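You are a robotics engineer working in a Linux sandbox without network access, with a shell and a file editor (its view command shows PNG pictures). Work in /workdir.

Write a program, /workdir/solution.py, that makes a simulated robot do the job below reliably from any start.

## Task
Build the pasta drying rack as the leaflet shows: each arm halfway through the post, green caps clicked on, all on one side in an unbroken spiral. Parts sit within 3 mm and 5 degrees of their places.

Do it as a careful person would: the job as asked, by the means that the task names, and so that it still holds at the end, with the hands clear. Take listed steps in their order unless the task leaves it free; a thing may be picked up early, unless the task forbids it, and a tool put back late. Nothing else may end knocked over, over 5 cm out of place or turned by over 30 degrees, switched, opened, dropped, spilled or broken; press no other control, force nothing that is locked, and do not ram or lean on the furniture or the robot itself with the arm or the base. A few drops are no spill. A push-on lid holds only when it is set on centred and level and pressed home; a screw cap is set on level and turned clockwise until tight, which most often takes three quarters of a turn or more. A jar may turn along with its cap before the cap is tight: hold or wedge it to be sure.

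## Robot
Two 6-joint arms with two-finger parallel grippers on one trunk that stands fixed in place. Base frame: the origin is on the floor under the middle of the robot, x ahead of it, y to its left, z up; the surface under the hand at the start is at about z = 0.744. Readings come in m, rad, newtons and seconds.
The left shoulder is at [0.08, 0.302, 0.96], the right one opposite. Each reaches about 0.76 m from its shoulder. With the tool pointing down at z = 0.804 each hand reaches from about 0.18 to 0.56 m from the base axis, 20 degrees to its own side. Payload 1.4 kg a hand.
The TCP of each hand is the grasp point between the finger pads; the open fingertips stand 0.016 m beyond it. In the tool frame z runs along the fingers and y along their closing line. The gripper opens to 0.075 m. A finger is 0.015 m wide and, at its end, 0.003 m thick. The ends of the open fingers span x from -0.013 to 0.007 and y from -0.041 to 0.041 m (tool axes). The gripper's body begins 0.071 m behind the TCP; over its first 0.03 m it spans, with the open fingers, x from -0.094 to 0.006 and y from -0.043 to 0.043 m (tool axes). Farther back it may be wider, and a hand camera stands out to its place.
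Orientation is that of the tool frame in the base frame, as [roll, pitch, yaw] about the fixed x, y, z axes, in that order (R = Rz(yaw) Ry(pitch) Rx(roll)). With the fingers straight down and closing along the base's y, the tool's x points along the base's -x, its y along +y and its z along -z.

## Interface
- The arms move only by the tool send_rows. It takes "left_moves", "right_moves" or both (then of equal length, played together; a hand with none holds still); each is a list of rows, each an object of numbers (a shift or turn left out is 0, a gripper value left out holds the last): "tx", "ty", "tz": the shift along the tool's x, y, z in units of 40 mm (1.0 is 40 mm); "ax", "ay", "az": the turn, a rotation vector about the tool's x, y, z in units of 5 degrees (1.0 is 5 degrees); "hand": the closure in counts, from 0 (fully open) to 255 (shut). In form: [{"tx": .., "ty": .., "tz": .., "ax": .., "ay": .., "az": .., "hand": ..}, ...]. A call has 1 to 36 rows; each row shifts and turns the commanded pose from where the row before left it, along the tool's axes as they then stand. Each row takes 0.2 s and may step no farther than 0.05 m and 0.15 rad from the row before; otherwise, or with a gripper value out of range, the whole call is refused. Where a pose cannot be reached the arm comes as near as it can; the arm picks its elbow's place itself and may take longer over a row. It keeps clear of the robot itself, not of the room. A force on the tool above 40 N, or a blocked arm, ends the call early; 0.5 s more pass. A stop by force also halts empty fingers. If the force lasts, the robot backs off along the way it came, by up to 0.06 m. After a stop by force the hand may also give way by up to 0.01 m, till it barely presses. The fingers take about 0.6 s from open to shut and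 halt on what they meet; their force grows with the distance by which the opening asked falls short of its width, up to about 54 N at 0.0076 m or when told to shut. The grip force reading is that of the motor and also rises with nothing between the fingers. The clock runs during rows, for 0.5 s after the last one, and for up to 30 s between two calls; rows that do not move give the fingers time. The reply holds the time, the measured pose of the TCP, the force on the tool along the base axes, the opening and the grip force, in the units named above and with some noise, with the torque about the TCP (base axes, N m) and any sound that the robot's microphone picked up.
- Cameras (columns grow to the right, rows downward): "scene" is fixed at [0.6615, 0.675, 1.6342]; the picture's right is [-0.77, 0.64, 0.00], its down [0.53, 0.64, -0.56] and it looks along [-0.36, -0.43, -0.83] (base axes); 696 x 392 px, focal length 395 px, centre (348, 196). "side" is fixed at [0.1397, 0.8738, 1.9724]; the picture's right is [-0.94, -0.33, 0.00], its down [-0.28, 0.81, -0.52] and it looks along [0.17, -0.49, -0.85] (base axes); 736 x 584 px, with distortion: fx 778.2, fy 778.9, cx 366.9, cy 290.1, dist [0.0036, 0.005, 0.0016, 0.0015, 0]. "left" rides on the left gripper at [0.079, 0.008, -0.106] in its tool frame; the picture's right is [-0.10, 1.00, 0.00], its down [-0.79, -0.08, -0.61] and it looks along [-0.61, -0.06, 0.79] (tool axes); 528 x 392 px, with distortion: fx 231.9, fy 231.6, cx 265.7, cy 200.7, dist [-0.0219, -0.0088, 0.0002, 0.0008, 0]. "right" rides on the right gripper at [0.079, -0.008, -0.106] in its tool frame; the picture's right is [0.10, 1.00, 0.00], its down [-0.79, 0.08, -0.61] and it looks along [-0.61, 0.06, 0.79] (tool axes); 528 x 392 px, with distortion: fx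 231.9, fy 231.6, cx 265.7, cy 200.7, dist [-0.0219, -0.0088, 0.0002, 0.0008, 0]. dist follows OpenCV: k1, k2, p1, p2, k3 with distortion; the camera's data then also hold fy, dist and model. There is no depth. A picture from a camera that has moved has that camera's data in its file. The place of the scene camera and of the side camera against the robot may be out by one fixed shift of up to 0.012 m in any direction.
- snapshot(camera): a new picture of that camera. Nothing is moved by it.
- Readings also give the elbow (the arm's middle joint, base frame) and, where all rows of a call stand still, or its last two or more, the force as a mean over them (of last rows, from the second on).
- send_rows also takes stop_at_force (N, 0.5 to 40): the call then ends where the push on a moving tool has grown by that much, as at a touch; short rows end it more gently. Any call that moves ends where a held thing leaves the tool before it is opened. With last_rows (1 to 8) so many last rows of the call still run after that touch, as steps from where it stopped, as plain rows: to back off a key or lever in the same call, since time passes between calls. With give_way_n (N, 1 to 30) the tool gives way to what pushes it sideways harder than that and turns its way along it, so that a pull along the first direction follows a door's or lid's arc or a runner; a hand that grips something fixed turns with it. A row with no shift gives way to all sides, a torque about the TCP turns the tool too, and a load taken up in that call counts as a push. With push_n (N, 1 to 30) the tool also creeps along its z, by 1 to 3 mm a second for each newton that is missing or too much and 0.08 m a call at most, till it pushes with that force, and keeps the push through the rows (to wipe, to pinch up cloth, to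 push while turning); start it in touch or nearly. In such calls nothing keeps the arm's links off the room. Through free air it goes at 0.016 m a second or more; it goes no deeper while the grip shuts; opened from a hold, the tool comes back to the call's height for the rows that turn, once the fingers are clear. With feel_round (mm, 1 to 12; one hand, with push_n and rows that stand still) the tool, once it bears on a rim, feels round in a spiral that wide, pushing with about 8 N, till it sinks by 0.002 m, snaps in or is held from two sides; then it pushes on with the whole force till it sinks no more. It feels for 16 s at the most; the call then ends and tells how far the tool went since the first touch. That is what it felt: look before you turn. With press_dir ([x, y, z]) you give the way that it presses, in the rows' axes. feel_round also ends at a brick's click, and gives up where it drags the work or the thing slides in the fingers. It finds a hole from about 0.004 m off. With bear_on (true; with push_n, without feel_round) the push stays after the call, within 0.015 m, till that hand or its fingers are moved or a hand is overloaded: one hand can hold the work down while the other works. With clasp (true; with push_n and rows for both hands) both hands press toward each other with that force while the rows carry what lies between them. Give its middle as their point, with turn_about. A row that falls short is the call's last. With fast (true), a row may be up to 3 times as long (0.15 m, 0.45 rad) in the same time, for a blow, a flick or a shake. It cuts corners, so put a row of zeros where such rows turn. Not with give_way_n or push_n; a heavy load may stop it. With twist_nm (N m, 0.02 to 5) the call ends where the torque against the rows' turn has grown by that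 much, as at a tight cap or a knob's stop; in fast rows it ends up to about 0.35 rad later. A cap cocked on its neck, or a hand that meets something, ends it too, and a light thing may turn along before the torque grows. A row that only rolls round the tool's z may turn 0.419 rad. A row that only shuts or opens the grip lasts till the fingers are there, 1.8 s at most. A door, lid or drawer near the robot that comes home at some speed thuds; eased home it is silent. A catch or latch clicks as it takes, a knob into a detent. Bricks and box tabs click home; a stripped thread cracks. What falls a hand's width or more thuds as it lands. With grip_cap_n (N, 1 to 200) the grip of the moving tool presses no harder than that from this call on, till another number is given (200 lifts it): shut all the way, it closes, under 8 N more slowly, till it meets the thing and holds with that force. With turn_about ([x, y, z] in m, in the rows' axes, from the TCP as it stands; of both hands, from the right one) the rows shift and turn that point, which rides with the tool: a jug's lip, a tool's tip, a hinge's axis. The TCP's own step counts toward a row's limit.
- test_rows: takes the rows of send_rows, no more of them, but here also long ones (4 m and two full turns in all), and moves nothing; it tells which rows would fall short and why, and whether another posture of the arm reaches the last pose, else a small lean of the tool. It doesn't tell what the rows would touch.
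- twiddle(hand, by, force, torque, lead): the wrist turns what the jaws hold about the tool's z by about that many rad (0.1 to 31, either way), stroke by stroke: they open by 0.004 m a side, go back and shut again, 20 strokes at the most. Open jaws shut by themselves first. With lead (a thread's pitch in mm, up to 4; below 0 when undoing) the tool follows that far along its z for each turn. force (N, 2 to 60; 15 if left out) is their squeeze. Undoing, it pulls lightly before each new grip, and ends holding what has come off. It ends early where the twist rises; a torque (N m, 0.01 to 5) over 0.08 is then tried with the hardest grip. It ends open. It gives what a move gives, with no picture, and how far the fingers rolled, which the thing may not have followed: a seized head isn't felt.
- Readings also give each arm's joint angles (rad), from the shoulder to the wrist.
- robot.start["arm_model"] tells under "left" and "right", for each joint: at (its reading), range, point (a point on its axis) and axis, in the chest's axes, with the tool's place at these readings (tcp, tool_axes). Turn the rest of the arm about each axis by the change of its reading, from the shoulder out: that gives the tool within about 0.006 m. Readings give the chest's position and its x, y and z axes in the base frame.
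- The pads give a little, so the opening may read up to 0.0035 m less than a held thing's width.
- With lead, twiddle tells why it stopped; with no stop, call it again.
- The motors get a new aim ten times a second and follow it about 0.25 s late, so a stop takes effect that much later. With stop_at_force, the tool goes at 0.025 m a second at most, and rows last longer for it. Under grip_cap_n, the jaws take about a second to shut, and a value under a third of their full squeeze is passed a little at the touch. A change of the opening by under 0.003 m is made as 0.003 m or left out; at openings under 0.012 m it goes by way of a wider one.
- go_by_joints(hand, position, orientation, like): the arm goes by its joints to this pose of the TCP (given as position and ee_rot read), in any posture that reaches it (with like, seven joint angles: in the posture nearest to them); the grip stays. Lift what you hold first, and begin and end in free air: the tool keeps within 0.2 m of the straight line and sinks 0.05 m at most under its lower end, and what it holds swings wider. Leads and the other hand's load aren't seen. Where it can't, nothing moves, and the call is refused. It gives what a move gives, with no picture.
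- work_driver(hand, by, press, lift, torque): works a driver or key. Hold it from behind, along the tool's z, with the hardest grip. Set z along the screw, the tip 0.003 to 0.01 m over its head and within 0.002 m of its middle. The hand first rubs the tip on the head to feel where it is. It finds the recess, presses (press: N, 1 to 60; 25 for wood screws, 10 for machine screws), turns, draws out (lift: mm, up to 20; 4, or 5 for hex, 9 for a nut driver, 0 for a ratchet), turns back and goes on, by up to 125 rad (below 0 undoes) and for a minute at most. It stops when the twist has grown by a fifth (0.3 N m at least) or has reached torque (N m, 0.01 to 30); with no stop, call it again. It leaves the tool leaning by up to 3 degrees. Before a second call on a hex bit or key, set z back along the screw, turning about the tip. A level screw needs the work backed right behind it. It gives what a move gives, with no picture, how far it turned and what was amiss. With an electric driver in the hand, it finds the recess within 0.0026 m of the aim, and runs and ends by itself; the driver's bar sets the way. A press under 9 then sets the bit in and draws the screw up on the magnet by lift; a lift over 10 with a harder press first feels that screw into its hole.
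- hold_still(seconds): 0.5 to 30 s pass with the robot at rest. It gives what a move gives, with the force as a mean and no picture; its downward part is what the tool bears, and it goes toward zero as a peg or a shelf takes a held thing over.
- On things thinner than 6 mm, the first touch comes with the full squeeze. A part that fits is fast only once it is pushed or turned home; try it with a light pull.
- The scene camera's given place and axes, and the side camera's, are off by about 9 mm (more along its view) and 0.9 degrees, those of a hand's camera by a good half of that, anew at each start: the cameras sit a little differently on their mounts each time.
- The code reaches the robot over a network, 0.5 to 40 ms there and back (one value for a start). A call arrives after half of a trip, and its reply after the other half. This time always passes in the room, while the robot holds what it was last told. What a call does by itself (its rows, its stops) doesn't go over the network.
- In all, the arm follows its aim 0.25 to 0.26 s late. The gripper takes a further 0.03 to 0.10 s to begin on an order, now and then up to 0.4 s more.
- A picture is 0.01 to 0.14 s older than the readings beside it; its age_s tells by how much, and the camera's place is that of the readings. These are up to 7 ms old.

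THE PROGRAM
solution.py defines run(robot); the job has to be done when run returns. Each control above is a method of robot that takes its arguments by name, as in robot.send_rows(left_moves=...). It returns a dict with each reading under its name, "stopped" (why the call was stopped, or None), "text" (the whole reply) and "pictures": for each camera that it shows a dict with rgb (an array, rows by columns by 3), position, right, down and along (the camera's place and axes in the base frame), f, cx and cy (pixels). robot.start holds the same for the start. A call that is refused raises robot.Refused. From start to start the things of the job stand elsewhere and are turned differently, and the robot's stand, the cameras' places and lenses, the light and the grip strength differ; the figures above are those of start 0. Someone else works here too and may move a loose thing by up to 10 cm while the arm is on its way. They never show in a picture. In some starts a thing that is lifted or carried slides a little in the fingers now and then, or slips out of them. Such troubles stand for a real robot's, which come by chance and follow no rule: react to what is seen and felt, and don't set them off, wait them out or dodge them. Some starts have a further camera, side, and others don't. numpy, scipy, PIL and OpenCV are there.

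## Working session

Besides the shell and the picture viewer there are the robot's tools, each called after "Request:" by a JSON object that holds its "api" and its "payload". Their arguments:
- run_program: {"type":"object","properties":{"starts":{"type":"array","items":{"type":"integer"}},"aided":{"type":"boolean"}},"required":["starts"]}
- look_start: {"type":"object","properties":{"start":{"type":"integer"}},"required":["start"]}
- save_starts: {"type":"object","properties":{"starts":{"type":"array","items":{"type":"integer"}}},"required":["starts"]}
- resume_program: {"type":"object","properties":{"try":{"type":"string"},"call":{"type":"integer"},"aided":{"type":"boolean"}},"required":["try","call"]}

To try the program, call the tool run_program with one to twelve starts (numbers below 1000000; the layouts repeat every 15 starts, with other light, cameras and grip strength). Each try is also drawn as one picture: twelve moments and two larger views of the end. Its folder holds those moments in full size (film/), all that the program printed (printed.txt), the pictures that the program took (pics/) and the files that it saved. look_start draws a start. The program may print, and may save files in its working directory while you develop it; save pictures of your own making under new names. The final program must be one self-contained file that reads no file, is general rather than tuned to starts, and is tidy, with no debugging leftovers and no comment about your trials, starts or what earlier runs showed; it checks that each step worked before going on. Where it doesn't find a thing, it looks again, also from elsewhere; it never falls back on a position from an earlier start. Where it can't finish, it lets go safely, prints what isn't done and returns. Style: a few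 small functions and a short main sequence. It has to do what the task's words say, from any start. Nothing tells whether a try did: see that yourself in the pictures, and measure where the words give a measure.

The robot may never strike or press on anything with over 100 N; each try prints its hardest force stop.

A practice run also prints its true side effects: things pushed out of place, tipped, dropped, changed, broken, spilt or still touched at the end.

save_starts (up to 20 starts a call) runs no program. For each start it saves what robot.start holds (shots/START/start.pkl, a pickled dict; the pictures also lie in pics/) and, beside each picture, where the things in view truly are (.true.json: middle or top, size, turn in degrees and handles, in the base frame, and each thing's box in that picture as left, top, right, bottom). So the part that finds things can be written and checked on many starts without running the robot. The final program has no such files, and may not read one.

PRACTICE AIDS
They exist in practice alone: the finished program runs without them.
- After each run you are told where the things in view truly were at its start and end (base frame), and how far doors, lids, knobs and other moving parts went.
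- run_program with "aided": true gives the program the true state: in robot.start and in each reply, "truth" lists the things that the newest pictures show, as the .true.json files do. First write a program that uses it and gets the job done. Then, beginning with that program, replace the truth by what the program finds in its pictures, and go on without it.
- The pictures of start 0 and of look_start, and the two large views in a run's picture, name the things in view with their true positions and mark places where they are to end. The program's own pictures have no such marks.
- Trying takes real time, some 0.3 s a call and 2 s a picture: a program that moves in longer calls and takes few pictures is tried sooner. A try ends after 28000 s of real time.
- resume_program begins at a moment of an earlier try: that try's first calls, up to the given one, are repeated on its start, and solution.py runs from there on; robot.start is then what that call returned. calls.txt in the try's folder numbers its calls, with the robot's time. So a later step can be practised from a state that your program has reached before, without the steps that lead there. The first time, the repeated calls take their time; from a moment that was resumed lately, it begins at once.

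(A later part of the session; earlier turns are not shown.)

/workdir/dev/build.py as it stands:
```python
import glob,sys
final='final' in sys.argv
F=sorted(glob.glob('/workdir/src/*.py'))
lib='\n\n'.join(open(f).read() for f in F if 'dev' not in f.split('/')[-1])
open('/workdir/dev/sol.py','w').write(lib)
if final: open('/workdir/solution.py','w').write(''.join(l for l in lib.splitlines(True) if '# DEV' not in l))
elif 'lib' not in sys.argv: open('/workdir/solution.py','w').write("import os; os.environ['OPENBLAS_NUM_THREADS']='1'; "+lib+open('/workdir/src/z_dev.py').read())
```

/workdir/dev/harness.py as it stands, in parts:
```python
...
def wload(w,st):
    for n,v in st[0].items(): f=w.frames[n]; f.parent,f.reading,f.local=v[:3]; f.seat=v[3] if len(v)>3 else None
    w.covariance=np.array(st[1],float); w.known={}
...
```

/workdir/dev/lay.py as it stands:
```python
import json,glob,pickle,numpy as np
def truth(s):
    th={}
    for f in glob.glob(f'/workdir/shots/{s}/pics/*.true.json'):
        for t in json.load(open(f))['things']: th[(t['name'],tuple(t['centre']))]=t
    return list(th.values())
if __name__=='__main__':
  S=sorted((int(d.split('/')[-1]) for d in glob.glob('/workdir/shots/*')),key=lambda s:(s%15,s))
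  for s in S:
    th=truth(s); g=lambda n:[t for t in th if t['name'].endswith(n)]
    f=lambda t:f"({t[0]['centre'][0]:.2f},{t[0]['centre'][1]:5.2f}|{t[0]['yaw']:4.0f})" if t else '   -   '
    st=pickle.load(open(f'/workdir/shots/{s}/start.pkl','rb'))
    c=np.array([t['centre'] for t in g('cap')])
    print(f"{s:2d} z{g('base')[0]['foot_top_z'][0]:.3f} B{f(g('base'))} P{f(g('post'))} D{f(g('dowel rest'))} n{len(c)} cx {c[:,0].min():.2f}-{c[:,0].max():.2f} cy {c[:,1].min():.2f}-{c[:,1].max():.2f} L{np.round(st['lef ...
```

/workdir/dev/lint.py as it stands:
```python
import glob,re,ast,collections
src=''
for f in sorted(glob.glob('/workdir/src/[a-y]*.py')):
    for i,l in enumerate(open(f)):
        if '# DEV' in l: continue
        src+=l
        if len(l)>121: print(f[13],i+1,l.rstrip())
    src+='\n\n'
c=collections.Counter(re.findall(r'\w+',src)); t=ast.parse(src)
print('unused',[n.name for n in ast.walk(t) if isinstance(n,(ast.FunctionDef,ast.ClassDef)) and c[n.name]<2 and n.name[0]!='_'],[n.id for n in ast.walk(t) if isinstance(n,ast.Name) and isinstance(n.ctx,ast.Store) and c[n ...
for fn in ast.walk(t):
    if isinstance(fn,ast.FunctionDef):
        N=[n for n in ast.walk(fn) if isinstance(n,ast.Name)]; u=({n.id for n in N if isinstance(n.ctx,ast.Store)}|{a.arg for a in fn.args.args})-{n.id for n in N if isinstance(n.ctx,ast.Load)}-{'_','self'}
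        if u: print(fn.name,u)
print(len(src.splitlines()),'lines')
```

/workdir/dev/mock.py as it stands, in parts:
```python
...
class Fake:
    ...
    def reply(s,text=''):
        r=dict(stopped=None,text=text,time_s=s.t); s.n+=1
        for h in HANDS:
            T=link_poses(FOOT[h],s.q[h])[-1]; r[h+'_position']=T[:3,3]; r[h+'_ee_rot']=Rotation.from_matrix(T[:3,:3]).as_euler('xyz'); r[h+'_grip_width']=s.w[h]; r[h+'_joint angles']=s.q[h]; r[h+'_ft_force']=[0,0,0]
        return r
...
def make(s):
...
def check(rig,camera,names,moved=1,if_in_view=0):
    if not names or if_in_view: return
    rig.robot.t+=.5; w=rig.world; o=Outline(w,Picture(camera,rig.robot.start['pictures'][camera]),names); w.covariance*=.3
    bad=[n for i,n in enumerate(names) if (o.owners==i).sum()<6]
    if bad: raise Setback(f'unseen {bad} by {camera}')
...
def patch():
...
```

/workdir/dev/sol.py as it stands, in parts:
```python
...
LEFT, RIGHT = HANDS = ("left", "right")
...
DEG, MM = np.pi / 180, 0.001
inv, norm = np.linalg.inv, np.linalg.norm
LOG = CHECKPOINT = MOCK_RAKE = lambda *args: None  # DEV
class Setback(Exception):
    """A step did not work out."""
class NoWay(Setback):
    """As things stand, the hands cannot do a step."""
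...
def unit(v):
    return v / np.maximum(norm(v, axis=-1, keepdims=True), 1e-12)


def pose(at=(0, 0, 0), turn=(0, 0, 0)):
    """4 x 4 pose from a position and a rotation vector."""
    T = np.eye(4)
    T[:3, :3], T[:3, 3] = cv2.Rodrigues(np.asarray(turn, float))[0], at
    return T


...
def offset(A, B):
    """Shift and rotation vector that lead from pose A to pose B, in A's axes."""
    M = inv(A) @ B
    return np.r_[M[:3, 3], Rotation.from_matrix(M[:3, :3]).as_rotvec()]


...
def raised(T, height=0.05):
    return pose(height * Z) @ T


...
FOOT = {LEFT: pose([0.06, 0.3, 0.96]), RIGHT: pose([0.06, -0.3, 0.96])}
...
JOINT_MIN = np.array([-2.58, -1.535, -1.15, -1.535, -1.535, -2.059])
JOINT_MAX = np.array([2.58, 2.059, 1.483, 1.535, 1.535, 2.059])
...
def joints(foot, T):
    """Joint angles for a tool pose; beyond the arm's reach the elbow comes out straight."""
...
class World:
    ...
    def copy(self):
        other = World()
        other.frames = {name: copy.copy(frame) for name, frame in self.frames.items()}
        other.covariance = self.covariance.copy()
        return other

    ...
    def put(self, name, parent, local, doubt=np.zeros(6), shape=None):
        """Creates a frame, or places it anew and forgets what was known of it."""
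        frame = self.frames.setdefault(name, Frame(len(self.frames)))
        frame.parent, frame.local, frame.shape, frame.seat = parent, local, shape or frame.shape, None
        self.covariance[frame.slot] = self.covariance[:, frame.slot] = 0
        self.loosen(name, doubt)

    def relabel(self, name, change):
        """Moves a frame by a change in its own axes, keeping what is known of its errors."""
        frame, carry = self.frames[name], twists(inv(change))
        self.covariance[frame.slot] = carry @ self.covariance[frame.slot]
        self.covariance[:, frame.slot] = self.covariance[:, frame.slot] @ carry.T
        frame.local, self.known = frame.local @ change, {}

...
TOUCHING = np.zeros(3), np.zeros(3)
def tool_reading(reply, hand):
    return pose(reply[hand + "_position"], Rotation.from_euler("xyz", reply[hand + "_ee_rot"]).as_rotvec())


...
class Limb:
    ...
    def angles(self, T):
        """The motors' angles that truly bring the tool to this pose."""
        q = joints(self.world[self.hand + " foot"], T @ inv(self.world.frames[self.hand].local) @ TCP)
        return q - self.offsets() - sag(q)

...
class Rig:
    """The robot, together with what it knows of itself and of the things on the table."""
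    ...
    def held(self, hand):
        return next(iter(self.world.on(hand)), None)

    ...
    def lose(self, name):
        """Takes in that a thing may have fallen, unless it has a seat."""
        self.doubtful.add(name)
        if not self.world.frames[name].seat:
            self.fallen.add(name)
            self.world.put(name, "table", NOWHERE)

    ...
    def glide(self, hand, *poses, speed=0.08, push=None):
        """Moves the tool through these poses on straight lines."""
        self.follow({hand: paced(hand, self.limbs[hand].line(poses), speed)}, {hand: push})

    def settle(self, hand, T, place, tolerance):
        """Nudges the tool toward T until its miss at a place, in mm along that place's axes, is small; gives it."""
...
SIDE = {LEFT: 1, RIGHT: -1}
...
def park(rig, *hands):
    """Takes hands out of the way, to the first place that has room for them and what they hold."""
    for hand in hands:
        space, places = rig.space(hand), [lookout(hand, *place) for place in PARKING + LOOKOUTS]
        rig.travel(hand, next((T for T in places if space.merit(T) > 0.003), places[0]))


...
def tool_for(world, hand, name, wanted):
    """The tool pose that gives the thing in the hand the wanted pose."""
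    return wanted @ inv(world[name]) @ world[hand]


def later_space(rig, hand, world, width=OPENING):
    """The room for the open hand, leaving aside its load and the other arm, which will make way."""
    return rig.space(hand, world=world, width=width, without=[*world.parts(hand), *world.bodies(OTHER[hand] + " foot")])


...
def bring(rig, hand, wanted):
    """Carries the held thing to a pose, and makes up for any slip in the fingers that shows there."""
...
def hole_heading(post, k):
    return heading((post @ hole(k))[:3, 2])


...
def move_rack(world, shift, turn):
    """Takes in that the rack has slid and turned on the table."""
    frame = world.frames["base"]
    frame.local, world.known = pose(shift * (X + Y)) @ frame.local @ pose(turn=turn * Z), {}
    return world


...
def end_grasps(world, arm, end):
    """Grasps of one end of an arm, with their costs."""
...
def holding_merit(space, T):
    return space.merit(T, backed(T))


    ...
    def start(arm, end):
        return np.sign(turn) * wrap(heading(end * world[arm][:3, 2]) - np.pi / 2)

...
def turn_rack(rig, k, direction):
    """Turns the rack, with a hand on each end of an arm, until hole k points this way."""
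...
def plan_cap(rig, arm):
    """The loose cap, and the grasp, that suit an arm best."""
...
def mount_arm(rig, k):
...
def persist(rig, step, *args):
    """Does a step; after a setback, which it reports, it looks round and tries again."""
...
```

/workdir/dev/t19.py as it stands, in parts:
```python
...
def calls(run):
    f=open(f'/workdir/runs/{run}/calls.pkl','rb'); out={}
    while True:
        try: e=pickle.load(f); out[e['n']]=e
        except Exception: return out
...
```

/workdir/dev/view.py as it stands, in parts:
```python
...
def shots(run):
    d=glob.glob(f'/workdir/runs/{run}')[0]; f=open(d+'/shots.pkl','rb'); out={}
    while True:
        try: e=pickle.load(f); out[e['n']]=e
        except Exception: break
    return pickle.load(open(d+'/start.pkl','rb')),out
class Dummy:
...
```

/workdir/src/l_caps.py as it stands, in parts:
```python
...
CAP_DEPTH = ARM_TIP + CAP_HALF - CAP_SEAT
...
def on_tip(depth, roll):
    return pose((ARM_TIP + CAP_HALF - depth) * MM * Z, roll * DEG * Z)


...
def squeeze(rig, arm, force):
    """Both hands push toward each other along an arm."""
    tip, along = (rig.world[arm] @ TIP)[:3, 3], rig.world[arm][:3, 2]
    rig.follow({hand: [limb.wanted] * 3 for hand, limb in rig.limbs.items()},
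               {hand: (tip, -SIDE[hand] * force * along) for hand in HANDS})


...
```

View /workdir/tmp/a.png

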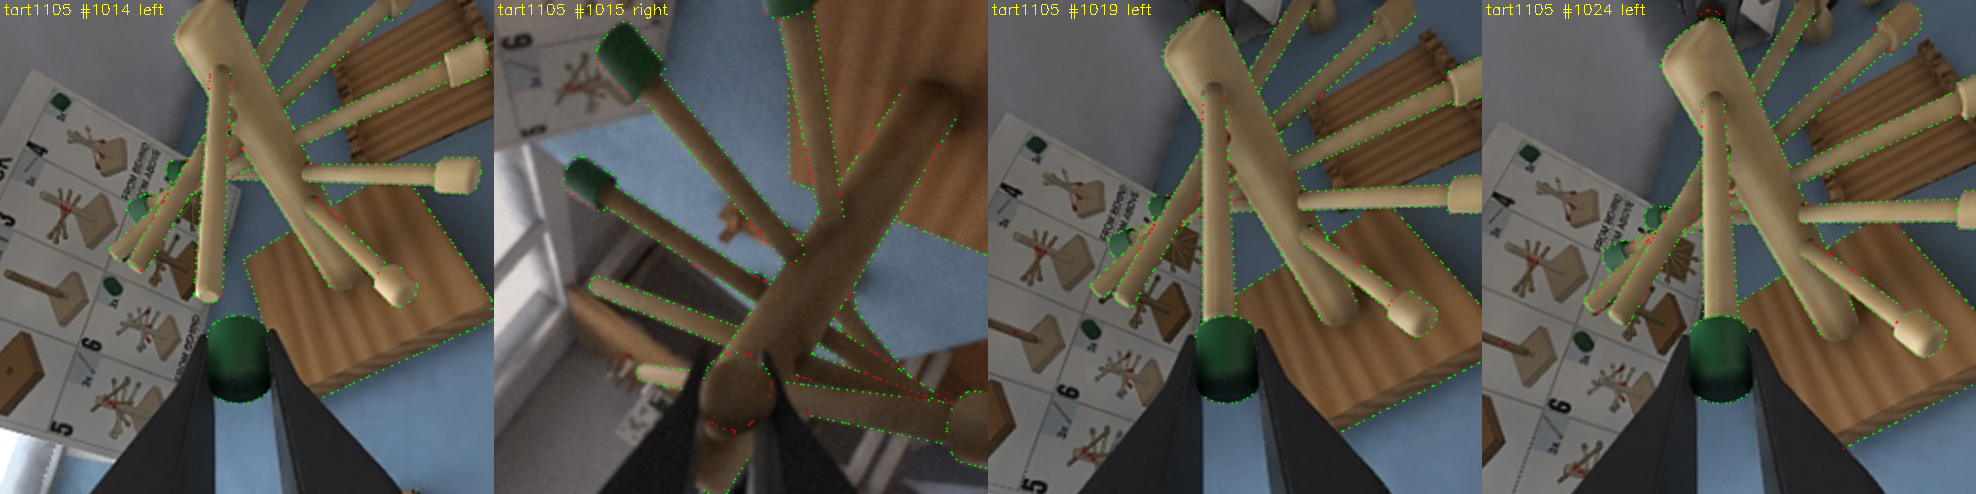

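```bash
cd /workdir/dev && cat > t102.py <<'E'
from view import *
import sol
sol.TRACE=lambda *a:None; sol.LOG=lambda *a:None
def load(run,ck,n=None):
    st,S=shots(run); rig=Rig(Dummy(st)); c=pickle.load(open(glob.glob(f'/workdir/runs/{run}/ck_*_{ck}.pkl')[-1],'rb'))
    harness.wload(rig.world,c['world']); rig.__dict__.update(c['rig']); rig.terrain.__dict__.update(c['terrain'])
    for h in HANDS: rig.limbs[h].__dict__.update(c[h])
    if n: harness.wload(rig.world,S[max(S) if n<0 else n]['world'])
    return rig
if __name__=='__main__':
    rig=load('043_start64513','step16',-1); w=rig.world
    print([round(hole_heading(w['post'],k)/DEG) for k in range(6)],w['post'][:3,3])
    for turn in (-20,-10,0,10,20,30):
        st=move_rack(w.copy(),0,turn*DEG); sp={h:later_space(rig,h,st) for h in HANDS}
        print(turn,[(k,e,*[round(max(holding_merit(sp[h],st[a]@g) for c,g in end_grasps(st,a,e*SIDE[h]))/MM) for h in HANDS]) for k,a in sorted(rig.threaded.items()) for e in (1,-1)])
    sol.LOG=print
    print(plan_cap(rig,rig.threaded[3])[0])
    rig=load('043_start1101','step15',-1); w=rig.world; l=rig.limbs[LEFT]
    f=open('/workdir/runs/043_start1101/calls.pkl','rb'); C=[]
    while 1:
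        try: C.append(pickle.load(f))
        except EOFError: break
    np.set_printoptions(precision=3)
    for c in C[-3:]: print(c['r']['left_joint angles'],joints(FOOT[LEFT],tool_reading(c['r'],LEFT)))
    print(l.angles(w[LEFT]),JOINT_MIN,JOINT_MAX)
E
python3 t102.py; sed -n 62,109p ../src/a_geometry.py
```

```text
[-23, 7, 37, 67, 97, 127] [0.48 0.2  0.78]
-20 [(0, 1, 1, 7), (0, -1, 12, 12), (1, 1, -88, 12), (1, -1, 12, -7), (2, 1, -10, 12), (2, -1, 12, -50), (3, 1, -8, 12), (3, -1, 12, -93), (4, 1, 1, 12), (4, -1, 12, -50), (5, 1, 12, 12), (5, -1, -9, 12)]
-10 [(0, 1, -61, 12), (0, -1, 12, 12), (1, 1, -101, 12), (1, -1, 12, -8), (2, 1, -10, 12), (2, -1, 12, -50), (3, 1, -8, 12), (3, -1, 12, -67), (4, 1, 7, 12), (4, -1, 12, -50), (5, 1, 12, 12), (5, -1, -9, 12)]
0 [(0, 1, -101, 12), (0, -1, 12, 12), (1, 1, -9, 12), (1, -1, 12, -9), (2, 1, -10, 12), (2, -1, 12, -50), (3, 1, -3, 12), (3, -1, 12, -50), (4, 1, 10, 12), (4, -1, 7, -10), (5, 1, 12, 12), (5, -1, -10, 12)]
10 [(0, 1, -88, 12), (0, -1, 12, 12), (1, 1, -9, 12), (1, -1, 12, -50), (2, 1, -8, 12), (2, -1, 12, -88), (3, 1, -3, 12), (3, -1, 12, -50), (4, 1, 12, 12), (4, -1, -9, -8), (5, 1, 12, 10), (5, -1, -10, 12)]
20 [(0, 1, -99, 12), (0, -1, 12, 12), (1, 1, -9, 12), (1, -1, 12, -50), (2, 1, -8, 12), (2, -1, 12, -79), (3, 1, 5, 12), (3, -1, 9, -9), (4, 1, 12, 12), (4, -1, -9, -7), (5, 1, 12, 7), (5, -1, -10, 12)]
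30 [(0, 1, -9, 12), (0, -1, 12, -7), (1, 1, -9, 12), (1, -1, 12, -50), (2, 1, 0, 12), (2, -1, 12, -50), (3, 1, 9, 12), (3, -1, 2, -9), (4, 1, 12, 12), (4, -1, -9, 1), (5, 1, 12, 2), (5, -1, -102, 12)]
  best take a cap (15, 4)
cap 5
[-0.202, 1.009, 0.0, 0.88, 1.518, 0.19, 0.141] [ 0.203  1.007 -0.689  1.513 -1.381 -0.145]
[-0.202, 1.011, 0.0, 0.878, 1.517, 0.19, 0.134] [ 0.202  1.01  -0.694  1.516 -1.38  -0.134]
[-0.202, 1.011, 0.0, 0.878, 1.517, 0.19, 0.134] [ 0.202  1.01  -0.694  1.517 -1.38  -0.134]
[ 0.204  1.013 -0.699  1.52  -1.382 -0.131] [-2.58  -1.535 -1.15  -1.535 -1.535 -2.059] [2.58  2.059 1.483 1.535 1.535 2.059]

def backed(T, distance=0.05):
    return T @ pose(-distance * Z)


def raised(T, height=0.05):
    return pose(height * Z) @ T


def tool_pose(at, yaw, pitch, roll=0.0):
    """Tool pose whose fingers point along the heading yaw, pitch below the horizontal."""
    return pose(at, yaw * Z) @ pose(turn=(pitch + np.pi / 2) * Y) @ pose(turn=roll * Z)


# ---------------------------------------------------------------- arm kinematics

FOOT = {LEFT: pose([0.06, 0.3, 0.96]), RIGHT: pose([0.06, -0.3, 0.96])}
JOINT_AT = np.array([[0, 0, 0], [20, 0, 0], [0, 0, 264], [245, 0, 60], [74, 0, 0], [0, 0, 0]]) * MM
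JOINT_AXIS = np.array([Z, Y, Y, Y, Z, X])
JOINT_MIN = np.array([-2.58, -1.535, -1.15, -1.535, -1.535, -2.059])
JOINT_MAX = np.array([2.58, 2.059, 1.483, 1.535, 1.535, 2.059])
TCP = pose([0.1663, 0, -0.044], np.pi / 2 * Y)


def link_poses(foot, q):
    """Poses of the six links and of the tool."""
    poses = [foot]
    for at, axis, angle in zip(JOINT_AT, JOINT_AXIS, q):
        poses.append(poses[-1] @ pose(at, axis * angle))
    return poses[1:] + [poses[-1] @ TCP]


def joints(foot, T):
    """Joint angles for a tool pose; beyond the arm's reach the elbow comes out straight."""
    wrist = inv(foot) @ T @ inv(TCP)
    at, along = wrist[:3, 3], wrist[:3, 0]
    yaw = heading(at)
    along = apply(pose(turn=-yaw * Z), along)
    pitch, side = np.arctan2(-along[2], along[0]), np.arcsin(np.clip(along[1], -1, 1))
    upper, fore, hinge = norm(JOINT_AT[2:5], axis=1)
    out = norm(at[:2]) - JOINT_AT[1, 0] - hinge * np.cos(pitch)
    up = at[2] + hinge * np.sin(pitch)
    bend = np.arccos(np.clip((out**2 + up**2 - upper**2 - fore**2) / (2 * upper * fore), -1, 1))
    shoulder = np.arctan2(out, up) - np.arctan2(fore * np.sin(bend), upper + fore * np.cos(bend))
    elbow = bend - np.arctan2(JOINT_AT[3, 0], JOINT_AT[3, 2])
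    rest = inv(pose(turn=yaw * Z) @ pose(turn=pitch * Y) @ pose(turn=side * Z)) @ wrist
    roll = np.arctan2(rest[2, 1], rest[1, 1])
    return np.array([yaw, shoulder, elbow, pitch - shoulder - elbow, side, roll])
```

```bash
cd /workdir && python3 - <<'E'
import pickle,numpy as np
np.set_printoptions(precision=1,suppress=True,linewidth=200)
R=[r for r in pickle.load(open('tmp/press.pkl','rb')) if r['click']]
for i in (0,1):
    a=sorted((143-r['sq'][i][1][2],r['f'],r['dabs'][-1][3][2],r['dabs'][-1][2][2]) for r in R)
    print([(round(x[0],1),x[1],x[2],x[3]) for x in a[:8]]); print(np.array([x[0] for x in a[:30]]))
E
grep -n "LOG\|CHECKPOINT\|MOCK" src/a_geometry.py | head; grep -n "squeeze\|clicked\|snap" dev/mock.py
```

```text
[(np.float64(9.8), '030_start706', np.float64(6.0), np.float64(5.4)), (np.float64(12.1), '022_start16', np.float64(6.4), np.float64(9.1)), (np.float64(12.4), '030_start718', np.float64(7.3), np.float64(8.7)), (np.float64(12.7), '030_start718', np.float64(7.4), np.float64(7.6)), (np.float64(13.0), '026_start46011', np.float64(9.4), np.float64(9.2)), (np.float64(13.3), '020_start30', np.float64(10.2), np.float64(10.7)), (np.float64(13.6), '026_start48008', np.float64(7.8), np.float64(10.3)), (np.float64(13.8), '026_start41011', np.float64(9.6), np.float64(11.3))]
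[ 9.8 12.1 12.4 12.7 13.  13.3 13.6 13.8 13.9 14.  14.  14.1 14.3 14.3 14.3 14.3 14.3 14.4 14.4 14.4 14.4 14.4 14.5 14.5 14.5 14.5 14.5 14.5 14.6 14.6]
[(np.float64(14.0), '030_start706', np.float64(6.0), np.float64(5.4)), (np.float64(15.4), '022_start16', np.float64(6.4), np.float64(9.1)), (np.float64(15.6), '030_start718', np.float64(7.3), np.float64(8.7)), (np.float64(15.9), '030_start701', np.float64(9.9), np.float64(10.3)), (np.float64(16.0), '020_start30', np.float64(10.2), np.float64(10.7)), (np.float64(16.3), '030_start718', np.float64(7.4), np.float64(7.6)), (np.float64(16.6), '026_start46011', np.float64(9.4), np.float64(9.2)), (np.float64(16.8), '023_start2010', np.float64(9.7), np.float64(10.7))]
[14.  15.4 15.6 15.9 16.  16.3 16.6 16.8 17.  17.1 17.1 17.2 17.2 17.2 17.3 17.3 17.3 17.3 17.3 17.4 17.5 17.5 17.5 17.5 17.5 17.5 17.6 17.6 17.6 17.7]
17:LOG = CHECKPOINT = MOCK_RAKE = lambda *args: None  # DEV
23:        s.t+=.5; return s.reply('snap' if len(kw)==2 else '')
66:    sol.LOG=lambda *a:L.append(a) if a[0].strip() not in('settle','find','centre','centre end','thread','swing','squeeze','post miss','slide') else 0
```

```bash
cd /workdir && dev/e <<'E'
sub('a','''class NoWay(Setback):
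    """As things stand, the hands cannot do a step."""
''','''class NoWay(Setback):
    """As things stand, the hands cannot do a step."""


class Unseen(Setback):
    """A thing does not show in a picture where it should."""
''')
sub('g','raise Setback(name + " did not show where expected")','raise Unseen(name + " did not show where expected")')
sub('i','''    """Sets the held thing down in the best of these places."""''','''    """Sets the held thing down in the best of these places, even if it has swivelled in the fingers."""''')
sub('i','''    bring(rig, hand, raised(place))
''','''    with contextlib.suppress(Unseen):
        bring(rig, hand, raised(place))
''')
cut('l','''    before = {hand: world[hand][:3, 3] for hand in HANDS}
''','''    world.put(cap, arm, on_tip(CAP_DEPTH, 0))''','''    click_on(rig, arm, cap)
''')
sub('l','''def press_cap(rig, arm):
    """Presses the cap in the left hand onto an arm, which the right hand holds against it, until it clicks."""''','''def click_on(rig, arm, cap):
    """Squeezes harder and harder until a cap clicks, unless it bears on its rim or the hands begin to stray."""
    world, before = rig.world, {hand: rig.world[hand] for hand in HANDS}
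    for force in range(6, 43, 6):
        squeeze(rig, arm, force)
        LOG('  squeeze', force, offset(world[arm], world[cap])[:3] / MM, rig.reply['left_ft_force'], rig.reply['right_ft_force'])  # DEV
        on_rim = offset(world[arm] @ on_tip(11.5, 0), world[cap])[2] > 0
        if rig.clicked or on_rim or any(norm(offset(before[hand], world[hand])[:3]) > 0.018 for hand in HANDS):
            break
    squeeze(rig, arm, 0)
    if not rig.clicked:
        raise Setback(cap + " did not click on")


def press_cap(rig, arm):
    """Presses the cap in the left hand onto an arm, which the right hand holds against it."""''')
sub('l','''    if tilt:
        rig.lose(cap)''','''    if tilt or rig.setbacks:
        rig.lose(cap)''')
sub('m','''    if k not in rig.threaded:
        mount_arm(rig, k)
    arm = rig.threaded[k]''','''    mount_arm(rig, k)
    arm = rig.threaded[k]''')
sub('m','''            rig.glide(hand, limb.refuge, push=TOUCHING)
''','''            refuge, limb.refuge = limb.refuge, None
            rig.glide(hand, refuge, push=TOUCHING)
''')
sub('k','''    for arm, end in levers[:3]:
        most = min(1, (75 * DEG - start(arm, end)) / abs(turn))
''','''    for rank, (arm, end) in enumerate(lever for lever in levers if abs(start(*lever)) < 72 * DEG):
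        if strokes and (rank > 2 or strokes[-1][0] == turn):
            break
        most = min(1, (75 * DEG - start(arm, end)) / abs(turn))
''')
sub('k','''            if strokes[-1][0] == turn:
                break
''','')
sub('k','''        return (len(list(itertools.takewhile(lambda merit: merit > 0.01, merits))) - 1) / count''','''        return (len(list(itertools.takewhile(lambda merit: merit > margin, merits))) - 1) / count''')
sub('k','''    world, count = rig.world, int(abs(turn) / (10 * DEG)) + 1
''','''    world, count, margin = rig.world, int(abs(turn) / (10 * DEG)) + 1, (10 - rig.setbacks) * MM
''')
sub('k','''    now = hole_heading(rig.world["post"], k) / DEG
    if not window[0] < now < window[1]:
        turn_rack(rig, k, directions[0] * DEG)
    elif rig.setbacks > 3:''','''    now, leniency = hole_heading(rig.world["post"], k) / DEG, 3 * max(rig.setbacks - 1, 0)
    if not window[0] - leniency < now < window[1] + leniency:
        turn_rack(rig, k, directions[0] * DEG)
    elif rig.setbacks in (4, 6):''')
E
sed -n '/^def press_cap/,/^# ---/p' src/l_caps.py; python3 dev/lint.py
```

```text
def press_cap(rig, arm):
    """Presses the cap in the left hand onto an arm, which the right hand holds against it."""
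    world, cap, room = rig.world, rig.held(LEFT), later_space(rig, LEFT, rig.world)
    grasp = inv(world[cap]) @ world[LEFT]
    roll = best_roll(room, functools.partial(capping_poses, world[arm], grasp), "put on " + cap)

    def tool(depth):
        return tool_for(world, LEFT, cap, world[arm] @ on_tip(depth, roll))

    rig.travel(LEFT, tool(-30))
    hold_end(rig, RIGHT, arm, HEAD)
    world.attach(arm, RIGHT)
    world.loosen(arm, spread(0.7, (0.4, 0.4, 0)))
    rig.check(LEFT, [cap], 3)
    rig.check(RIGHT, [])
    rig.glide(LEFT, tool(-12))
    CHECKPOINT(rig, f'cap{arm[-1]}_lined')  # DEV
    rig.clicked = False
    feel_in(rig, LEFT, arm, on_tip(0, roll) @ MOUTH, MOUTH, depth=10, force=0.5)
    rig.glide(LEFT, tool(CAP_DEPTH), push=TOUCHING)
    click_on(rig, arm, cap)
    world.put(cap, arm, on_tip(CAP_DEPTH, 0))
    world.seat(cap, arm, on_tip(CAP_DEPTH, 0), PLAY_ON_ARM)
    let_go(rig, LEFT)
    rig.check(LEFT, [cap], 3)
    centre_and_let_go(rig, RIGHT, arm, moved=2)


# ---------------------------------------------------------------- bringing the caps to hand
unused ['run'] []
2741 lines
```

```bash
cd /workdir && dev/e <<'E'
sub('k','if abs(start(*lever)) < 72 * DEG):','if -110 < start(*lever) / DEG < 72):')
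E
sed -n '/^def cap_guesses/,/^def /p' src/e_find.py; sed -n '/^def plan_stroke/,/^def swing/p' src/k_arms.py; cat dev/mock.py | sed -n 1,110p | cut -c1-220
```

```text
def cap_guesses(stances, world, picture, name):
    """Guesses at a cap in one of these stances, on the table or on the base."""
    floor = BASE_THICK * MM * footprint([(BASE, world["base"])])
    materials, seen = from_above(world, picture, picture.material, floor + CAP_HALF * MM)
    materials[..., BLUE] += materials[..., WOOD] * grown(footprint(world.bodies("table").values()), 0.02)
    spots = likely_spots(materials, seen, [(world.frames[name].shape, STANDING)], [0])
    return [(raised(spot, floor[cells(spot[:3, 3])]), stance, spread((12, 12, 0), 20 * Z * (stance is not STANDING)))
            for spot in spots for stance in stances]


def rod_guesses(terrain, former_poses, world, picture, name):
def plan_stroke(rig, turn):
    """The most of a turn that can be done at once: its angle, the arm, the left hand's end and both grasps."""
    world, count, margin = rig.world, int(abs(turn) / (10 * DEG)) + 1, (10 - rig.setbacks) * MM
    stages = [move_rack(world.copy(), 0, turn * i / count) for i in range(count + 1)]
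    spaces = {hand: [later_space(rig, hand, stage) for stage in stages] for hand in HANDS}

    def share(hand, arm, grasp):
        merits = (holding_merit(space, stage[arm] @ grasp) for space, stage in zip(spaces[hand], stages))
        return (len(list(itertools.takewhile(lambda merit: merit > margin, merits))) - 1) / count

    def start(arm, end):
        return np.sign(turn) * wrap(heading(end * world[arm][:3, 2]) - np.pi / 2)

    strokes, ideal = [], -min(abs(turn) / 2, 40 * DEG)
    levers = sorted(itertools.product(world.on("post"), (HEAD, TAIL)), key=lambda lever: abs(start(*lever) - ideal))
    for rank, (arm, end) in enumerate(lever for lever in levers if -110 < start(*lever) / DEG < 72):
        if strokes and (rank > 2 or strokes[-1][0] == turn):
            break
        most = min(1, (75 * DEG - start(arm, end)) / abs(turn))
        with contextlib.suppress(NoWay):
            grasps = {hand: best_of(end_grasps(world, arm, end * SIDE[hand]), functools.partial(share, hand, arm),
                                    "turn the rack", most) for hand in HANDS}
            strokes.append((turn * min(most, *(share(hand, arm, grasps[hand]) for hand in HANDS)), arm, end, grasps))
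    if not strokes:
        raise NoWay("no way to turn the rack")
    return max(strokes, key=lambda stroke: abs(stroke[0]))


def swing(rig, turn, force):
"""kinematics-only dry run of the planning on saved starts: python3 mock.py "[starts]" [v]"""
from cal import *
import cal,types,traceback,harness,os
from lay import truth
sol.TRACE=lambda *a:0
class Fake:
    Refused=RuntimeError
    def __init__(s,st):
        s.start=st; s.aim={h:tool_reading(st,h) for h in HANDS}; s.q={h:joints(FOOT[h],s.aim[h]) for h in HANDS}; s.w=dict.fromkeys(HANDS,.075); s.t=0; s.n=0
    def reply(s,text=''):
        r=dict(stopped=None,text=text,time_s=s.t); s.n+=1
        for h in HANDS:
            T=link_poses(FOOT[h],s.q[h])[-1]; r[h+'_position']=T[:3,3]; r[h+'_ee_rot']=Rotation.from_matrix(T[:3,:3]).as_euler('xyz'); r[h+'_grip_width']=s.w[h]; r[h+'_joint angles']=s.q[h]; r[h+'_ft_force']=[0,0,0]
        return r
    def go_by_joints(s,hand,position,orientation,**k): s.aim[hand]=link_poses(FOOT[hand],s.q[hand])[-1]; return s.reply()
    def hold_still(s,seconds): s.t+=seconds; return s.reply()
    def send_rows(s,**kw):
        for h in HANDS:
            for r in kw.get(h+'_moves',[]):
                v=np.array([r.get(k,0) for k in('tx','ty','tz','ax','ay','az')])*np.repeat([.04,5*DEG],3); assert norm(v[:3])<.05 and norm(v[3:])<.15,v
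                s.aim[h]=s.aim[h]@pose(v[:3],v[3:]); a=joints(FOOT[h],s.aim[h]); s.q[h]=np.clip(s.q[h],a-STICTION,a+STICTION); s.t+=.2
                if 'hand' in r: s.w[h]=.075*(1-r['hand']/255)
        s.t+=.5; return s.reply('snap' if len(kw)==2 else '')
def make(s):
    if isinstance(s,str):
        import t37; rig,st=t37.load(s,'step1'); rig.terrain.add(rig.world,Picture('scene',st['pictures']['scene'],rig.casts['scene'])); return rig
    st=pickle.load(open(f'/workdir/shots/{s}/start.pkl','rb')); rig=Rig(Fake(st)); w=rig.world; f=f'/workdir/tmp/mock{s}.pkl'
    if not os.path.exists(f):
        for c in ["scene","side","left","right"]*2: study(rig,Picture(c,st['pictures'][c],rig.casts[c]),AS_LAID_OUT)
        for t in truth(s):
            if t['name']=='drying rack post' and missing(w,['post']): w.put('post','table',pose([*t['centre'][:2],0],(t['yaw']+90)*DEG*Z)@lying(POST,33,90)[0])
        for c,t in zip(CAPS,[t for t in truth(s) if t['name']=='arm end cap']): w.put(c,'table',pose([*t['centre'][:2],.011]))
        rig.terrain.add(w,Picture('scene',st['pictures']['scene'],rig.casts['scene']))
        pickle.dump((harness.wstate(w),rig.terrain.__dict__),open(f,'wb'))
    a,rig.terrain.__dict__=pickle.load(open(f,'rb')); harness.wload(w,a)
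    if w['arm 0'][0,2]<0: w.put('arm rest','table',w.frames['arm rest'].local@pose(turn=np.pi*Z)); print('flipped',end=' ')
    rig.terrain.bare|=grown(footprint(w.bodies('table').values()),.045); rig.terrain.add(w,Picture('scene',st['pictures']['scene'],rig.casts['scene']))
    rig.doubtful=set(); return rig
def check(rig,camera,names,moved=1,if_in_view=0):
    if not names or if_in_view: return
    rig.robot.t+=.5; w=rig.world; o=Outline(w,Picture(camera,rig.robot.start['pictures'][camera]),names); w.covariance*=.3
    bad=[n for i,n in enumerate(names) if (o.owners==i).sum()<6]
    if bad: raise Setback(f'unseen {bad} by {camera}')
grip0=Rig.grip
def grip(rig,hand,width):
    grip0(rig,hand,width or (.038 if rig.limbs[hand].width>.06 else .02)); rig.limbs[hand].shut=width==0; return rig.limbs[hand].width
def feel(rig,hand,target,entry,tip,depth,force,views=()):
    camera=OTHER[hand] if views else hand
    for v in views: rig.travel(camera,v); rig.check(camera,[rig.held(hand),target])
    w=rig.world; rig.check(camera,[rig.held(hand),target]); rig.glide(hand,tool_for(w,hand,rig.held(hand),w[target]@entry@pose(.008*Z)@inv(tip)))
def slid(w,p,n,a):
    w=w.copy(); w.loosen(n,spread(1,0)); return 1,w
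def patch():
    Rig.check=check; Rig.grip=grip; sol.feel_in=feel; Limb.strain=lambda *a:0; Rig.picture=lambda *a:0; sol.TRIES=1; sol.slid_to_fit=slid; sol.seen_from_above=lambda rig,arm:rig.world
    keep={}
    def mr(rig,cap,d):
        keep.update({c:rig.world.frames[c].local for c in awkward_caps(rig)}); keep[cap]=pose(d)@keep[cap]
    def sv(rig,*a,**k):
        park(rig,*HANDS)
        while keep: c,T=keep.popitem(); rig.world.put(c,'table',T)
    sol.survey=sv; sol.MOCK_RAKE=mr
if __name__=='__main__':
  patch(); fit0=sol.fit
  for s in eval(sys.argv[1]):
    sol.fit=fit0; sol.LOG=lambda *a:0; t=time.time(); rig=make(s); L=[]; sol.fit=lambda *a,**k:0
    sol.LOG=lambda *a:L.append(a) if a[0].strip() not in('settle','find','centre','centre end','thread','swing','squeeze','post miss','slide') else 0
    try:
        for i,(step,*args) in enumerate(sol.STEPS): L.append(('STEP',i,round(rig.robot.t),round(time.time()-t))); step(rig,*args)
        res='OK'
    except Setback as e: res=f'step {i} {e} @'+'>'.join(f.name for f in traceback.extract_tb(e.__traceback__)[1:] if f.name not in('persist','best_of','<lambda>'))
    if len(sys.argv)>2: print(' '.join(('\n' if a[0]=='STEP' else '')+' '.join(map(str,a)) for a in L))
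    print(s,res,'t',round(rig.robot.t),'n',rig.robot.n,'cpu',round(time.time()-t),*[np.hstack(a[1:]).astype(int) for a in L if a[0]=='spot'],[a[1:] for a in L if a[0]=='ARM'][:1],[a[1] for a in L if a[0]=='turn' and abs(
```

```bash
cd /workdir/dev && cat > mc.py <<'E'
"""mock with random drift of the rack, through persist: python3 mc.py "[starts]" seed0 seeds"""
from mock import *
import mock,io,contextlib
patch(); sol.TRIES=8; fit0=sol.fit; sol.look_again=lambda rig,least_views=0:park(rig,*HANDS)
turn0=sol.centre_and_let_go; slide0=sol.slide_rack
for seed in range(int(sys.argv[2]),int(sys.argv[2])+int(sys.argv[3])):
  for s in eval(sys.argv[1]):
    rng=np.random.default_rng([seed,s if isinstance(s,int) else 1]); sol.fit=fit0; sol.LOG=lambda *a:0; t=time.time(); rig=make(s); sol.fit=lambda *a,**k:0; L=[]
    sol.LOG=lambda *a:L.append(a) if a[0]=='SETBACK' or 'NO VIEW' in str(a[1:2]) else 0
    bias=rng.normal(0,1.2,2)+[.6,0]
    try:
      with contextlib.redirect_stdout(io.StringIO()):
        for i,(step,*args) in enumerate(sol.STEPS):
            sol.persist(rig,step,*args)
            if i>=3: move_rack(rig.world,np.r_[rng.normal(0,2.5,2)+bias,0]*MM,rng.normal(0,1)*DEG)
        res='OK'
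    except Setback as e: res=f'FAIL step {i} {e}'
    except Exception as e: res='CRASH '+traceback.format_exc()[-400:]
    print(s,seed,res,np.int32((rig.world['base'][:2,3]-rig.spot)/MM),'t',round(rig.robot.t),'cpu',round(time.time()-t),[str(a[1])[:50]+str(a[2][-3:]) for a in L][:4],flush=True)
E
cat > cfg_rim.py <<'E'
import numpy as np
def setup(G,rig,spy,S):
    globals().update({k:v for k,v in G.items() if k[:2]!='__'})
    rng=np.random.default_rng(S); feel0=G['feel_in']; tip0=G['on_tip']; todo={S%3,3+(S//3)%3} if S%15!=13 else set(); hard=[0]
    def feel(rig,hand,target,entry,tip,depth,force,views=()):
        k=next((k for k,a in rig.threaded.items() if a==target),None); hard[0]=0
        if k not in todo: return feel0(rig,hand,target,entry,tip,depth,force,views)
        todo.remove(k); w=rig.world; name=rig.held(hand); hard[0]=k>2
        tool=lambda d:tool_for(w,hand,name,w[target]@entry@pose(d*MM*Z)@inv(tip))
        rig.limbs[hand].refuge=tool(-25); rig.glide(hand,tool(-5)); rig.check(hand,[name,target],.5)
        side=rng.choice([-1,1]); d=unit(np.cross((inv(w[name])@w[hand])[:3,1],Z))*side*.005
        w.relabel(name,pose(d)); print('INJECT rim',k,side)
        rig.settle(hand,tool(-3),w[target]@entry,(.8,.8,2)); rig.glide(hand,tool(10),push=TOUCHING)
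    G['feel_in']=feel; G['on_tip']=lambda d,r:tip0(-100 if hard[0] and d==11.5 else d,r)
E
cp cfg_rim.py cfg.py; cd /workdir; python3 dev/build.py; cd dev; export OPENBLAS_NUM_THREADS=1; (timeout 300 python3 mc.py "['043_start64513']" 0 3 & timeout 300 python3 mc.py "[118,0]" 0 1; wait) 2>&1 | cut -c1-400
```

```text
043_start64513 0 OK [  8 -10] t 821 cpu 49 []
118 0 OK [ 20 -13] t 876 cpu 53 []
043_start64513 1 OK [34 16] t 898 cpu 49 []
0 0 OK [9 1] t 866 cpu 65 []
043_start64513 2 OK [ 25 -23] t 857 cpu 48 []
```

```bash
cd /workdir/dev && export OPENBLAS_NUM_THREADS=1; nohup nice python3 mc.py "['043_start64513',118,13,28,0,30,1,2,3,18,4,19,5,35,6,21,7,8,9,10,25,11,12,14,29]" 3 4 > ../tmp/mc1.txt 2>&1 &
echo started
```

```text
started
```

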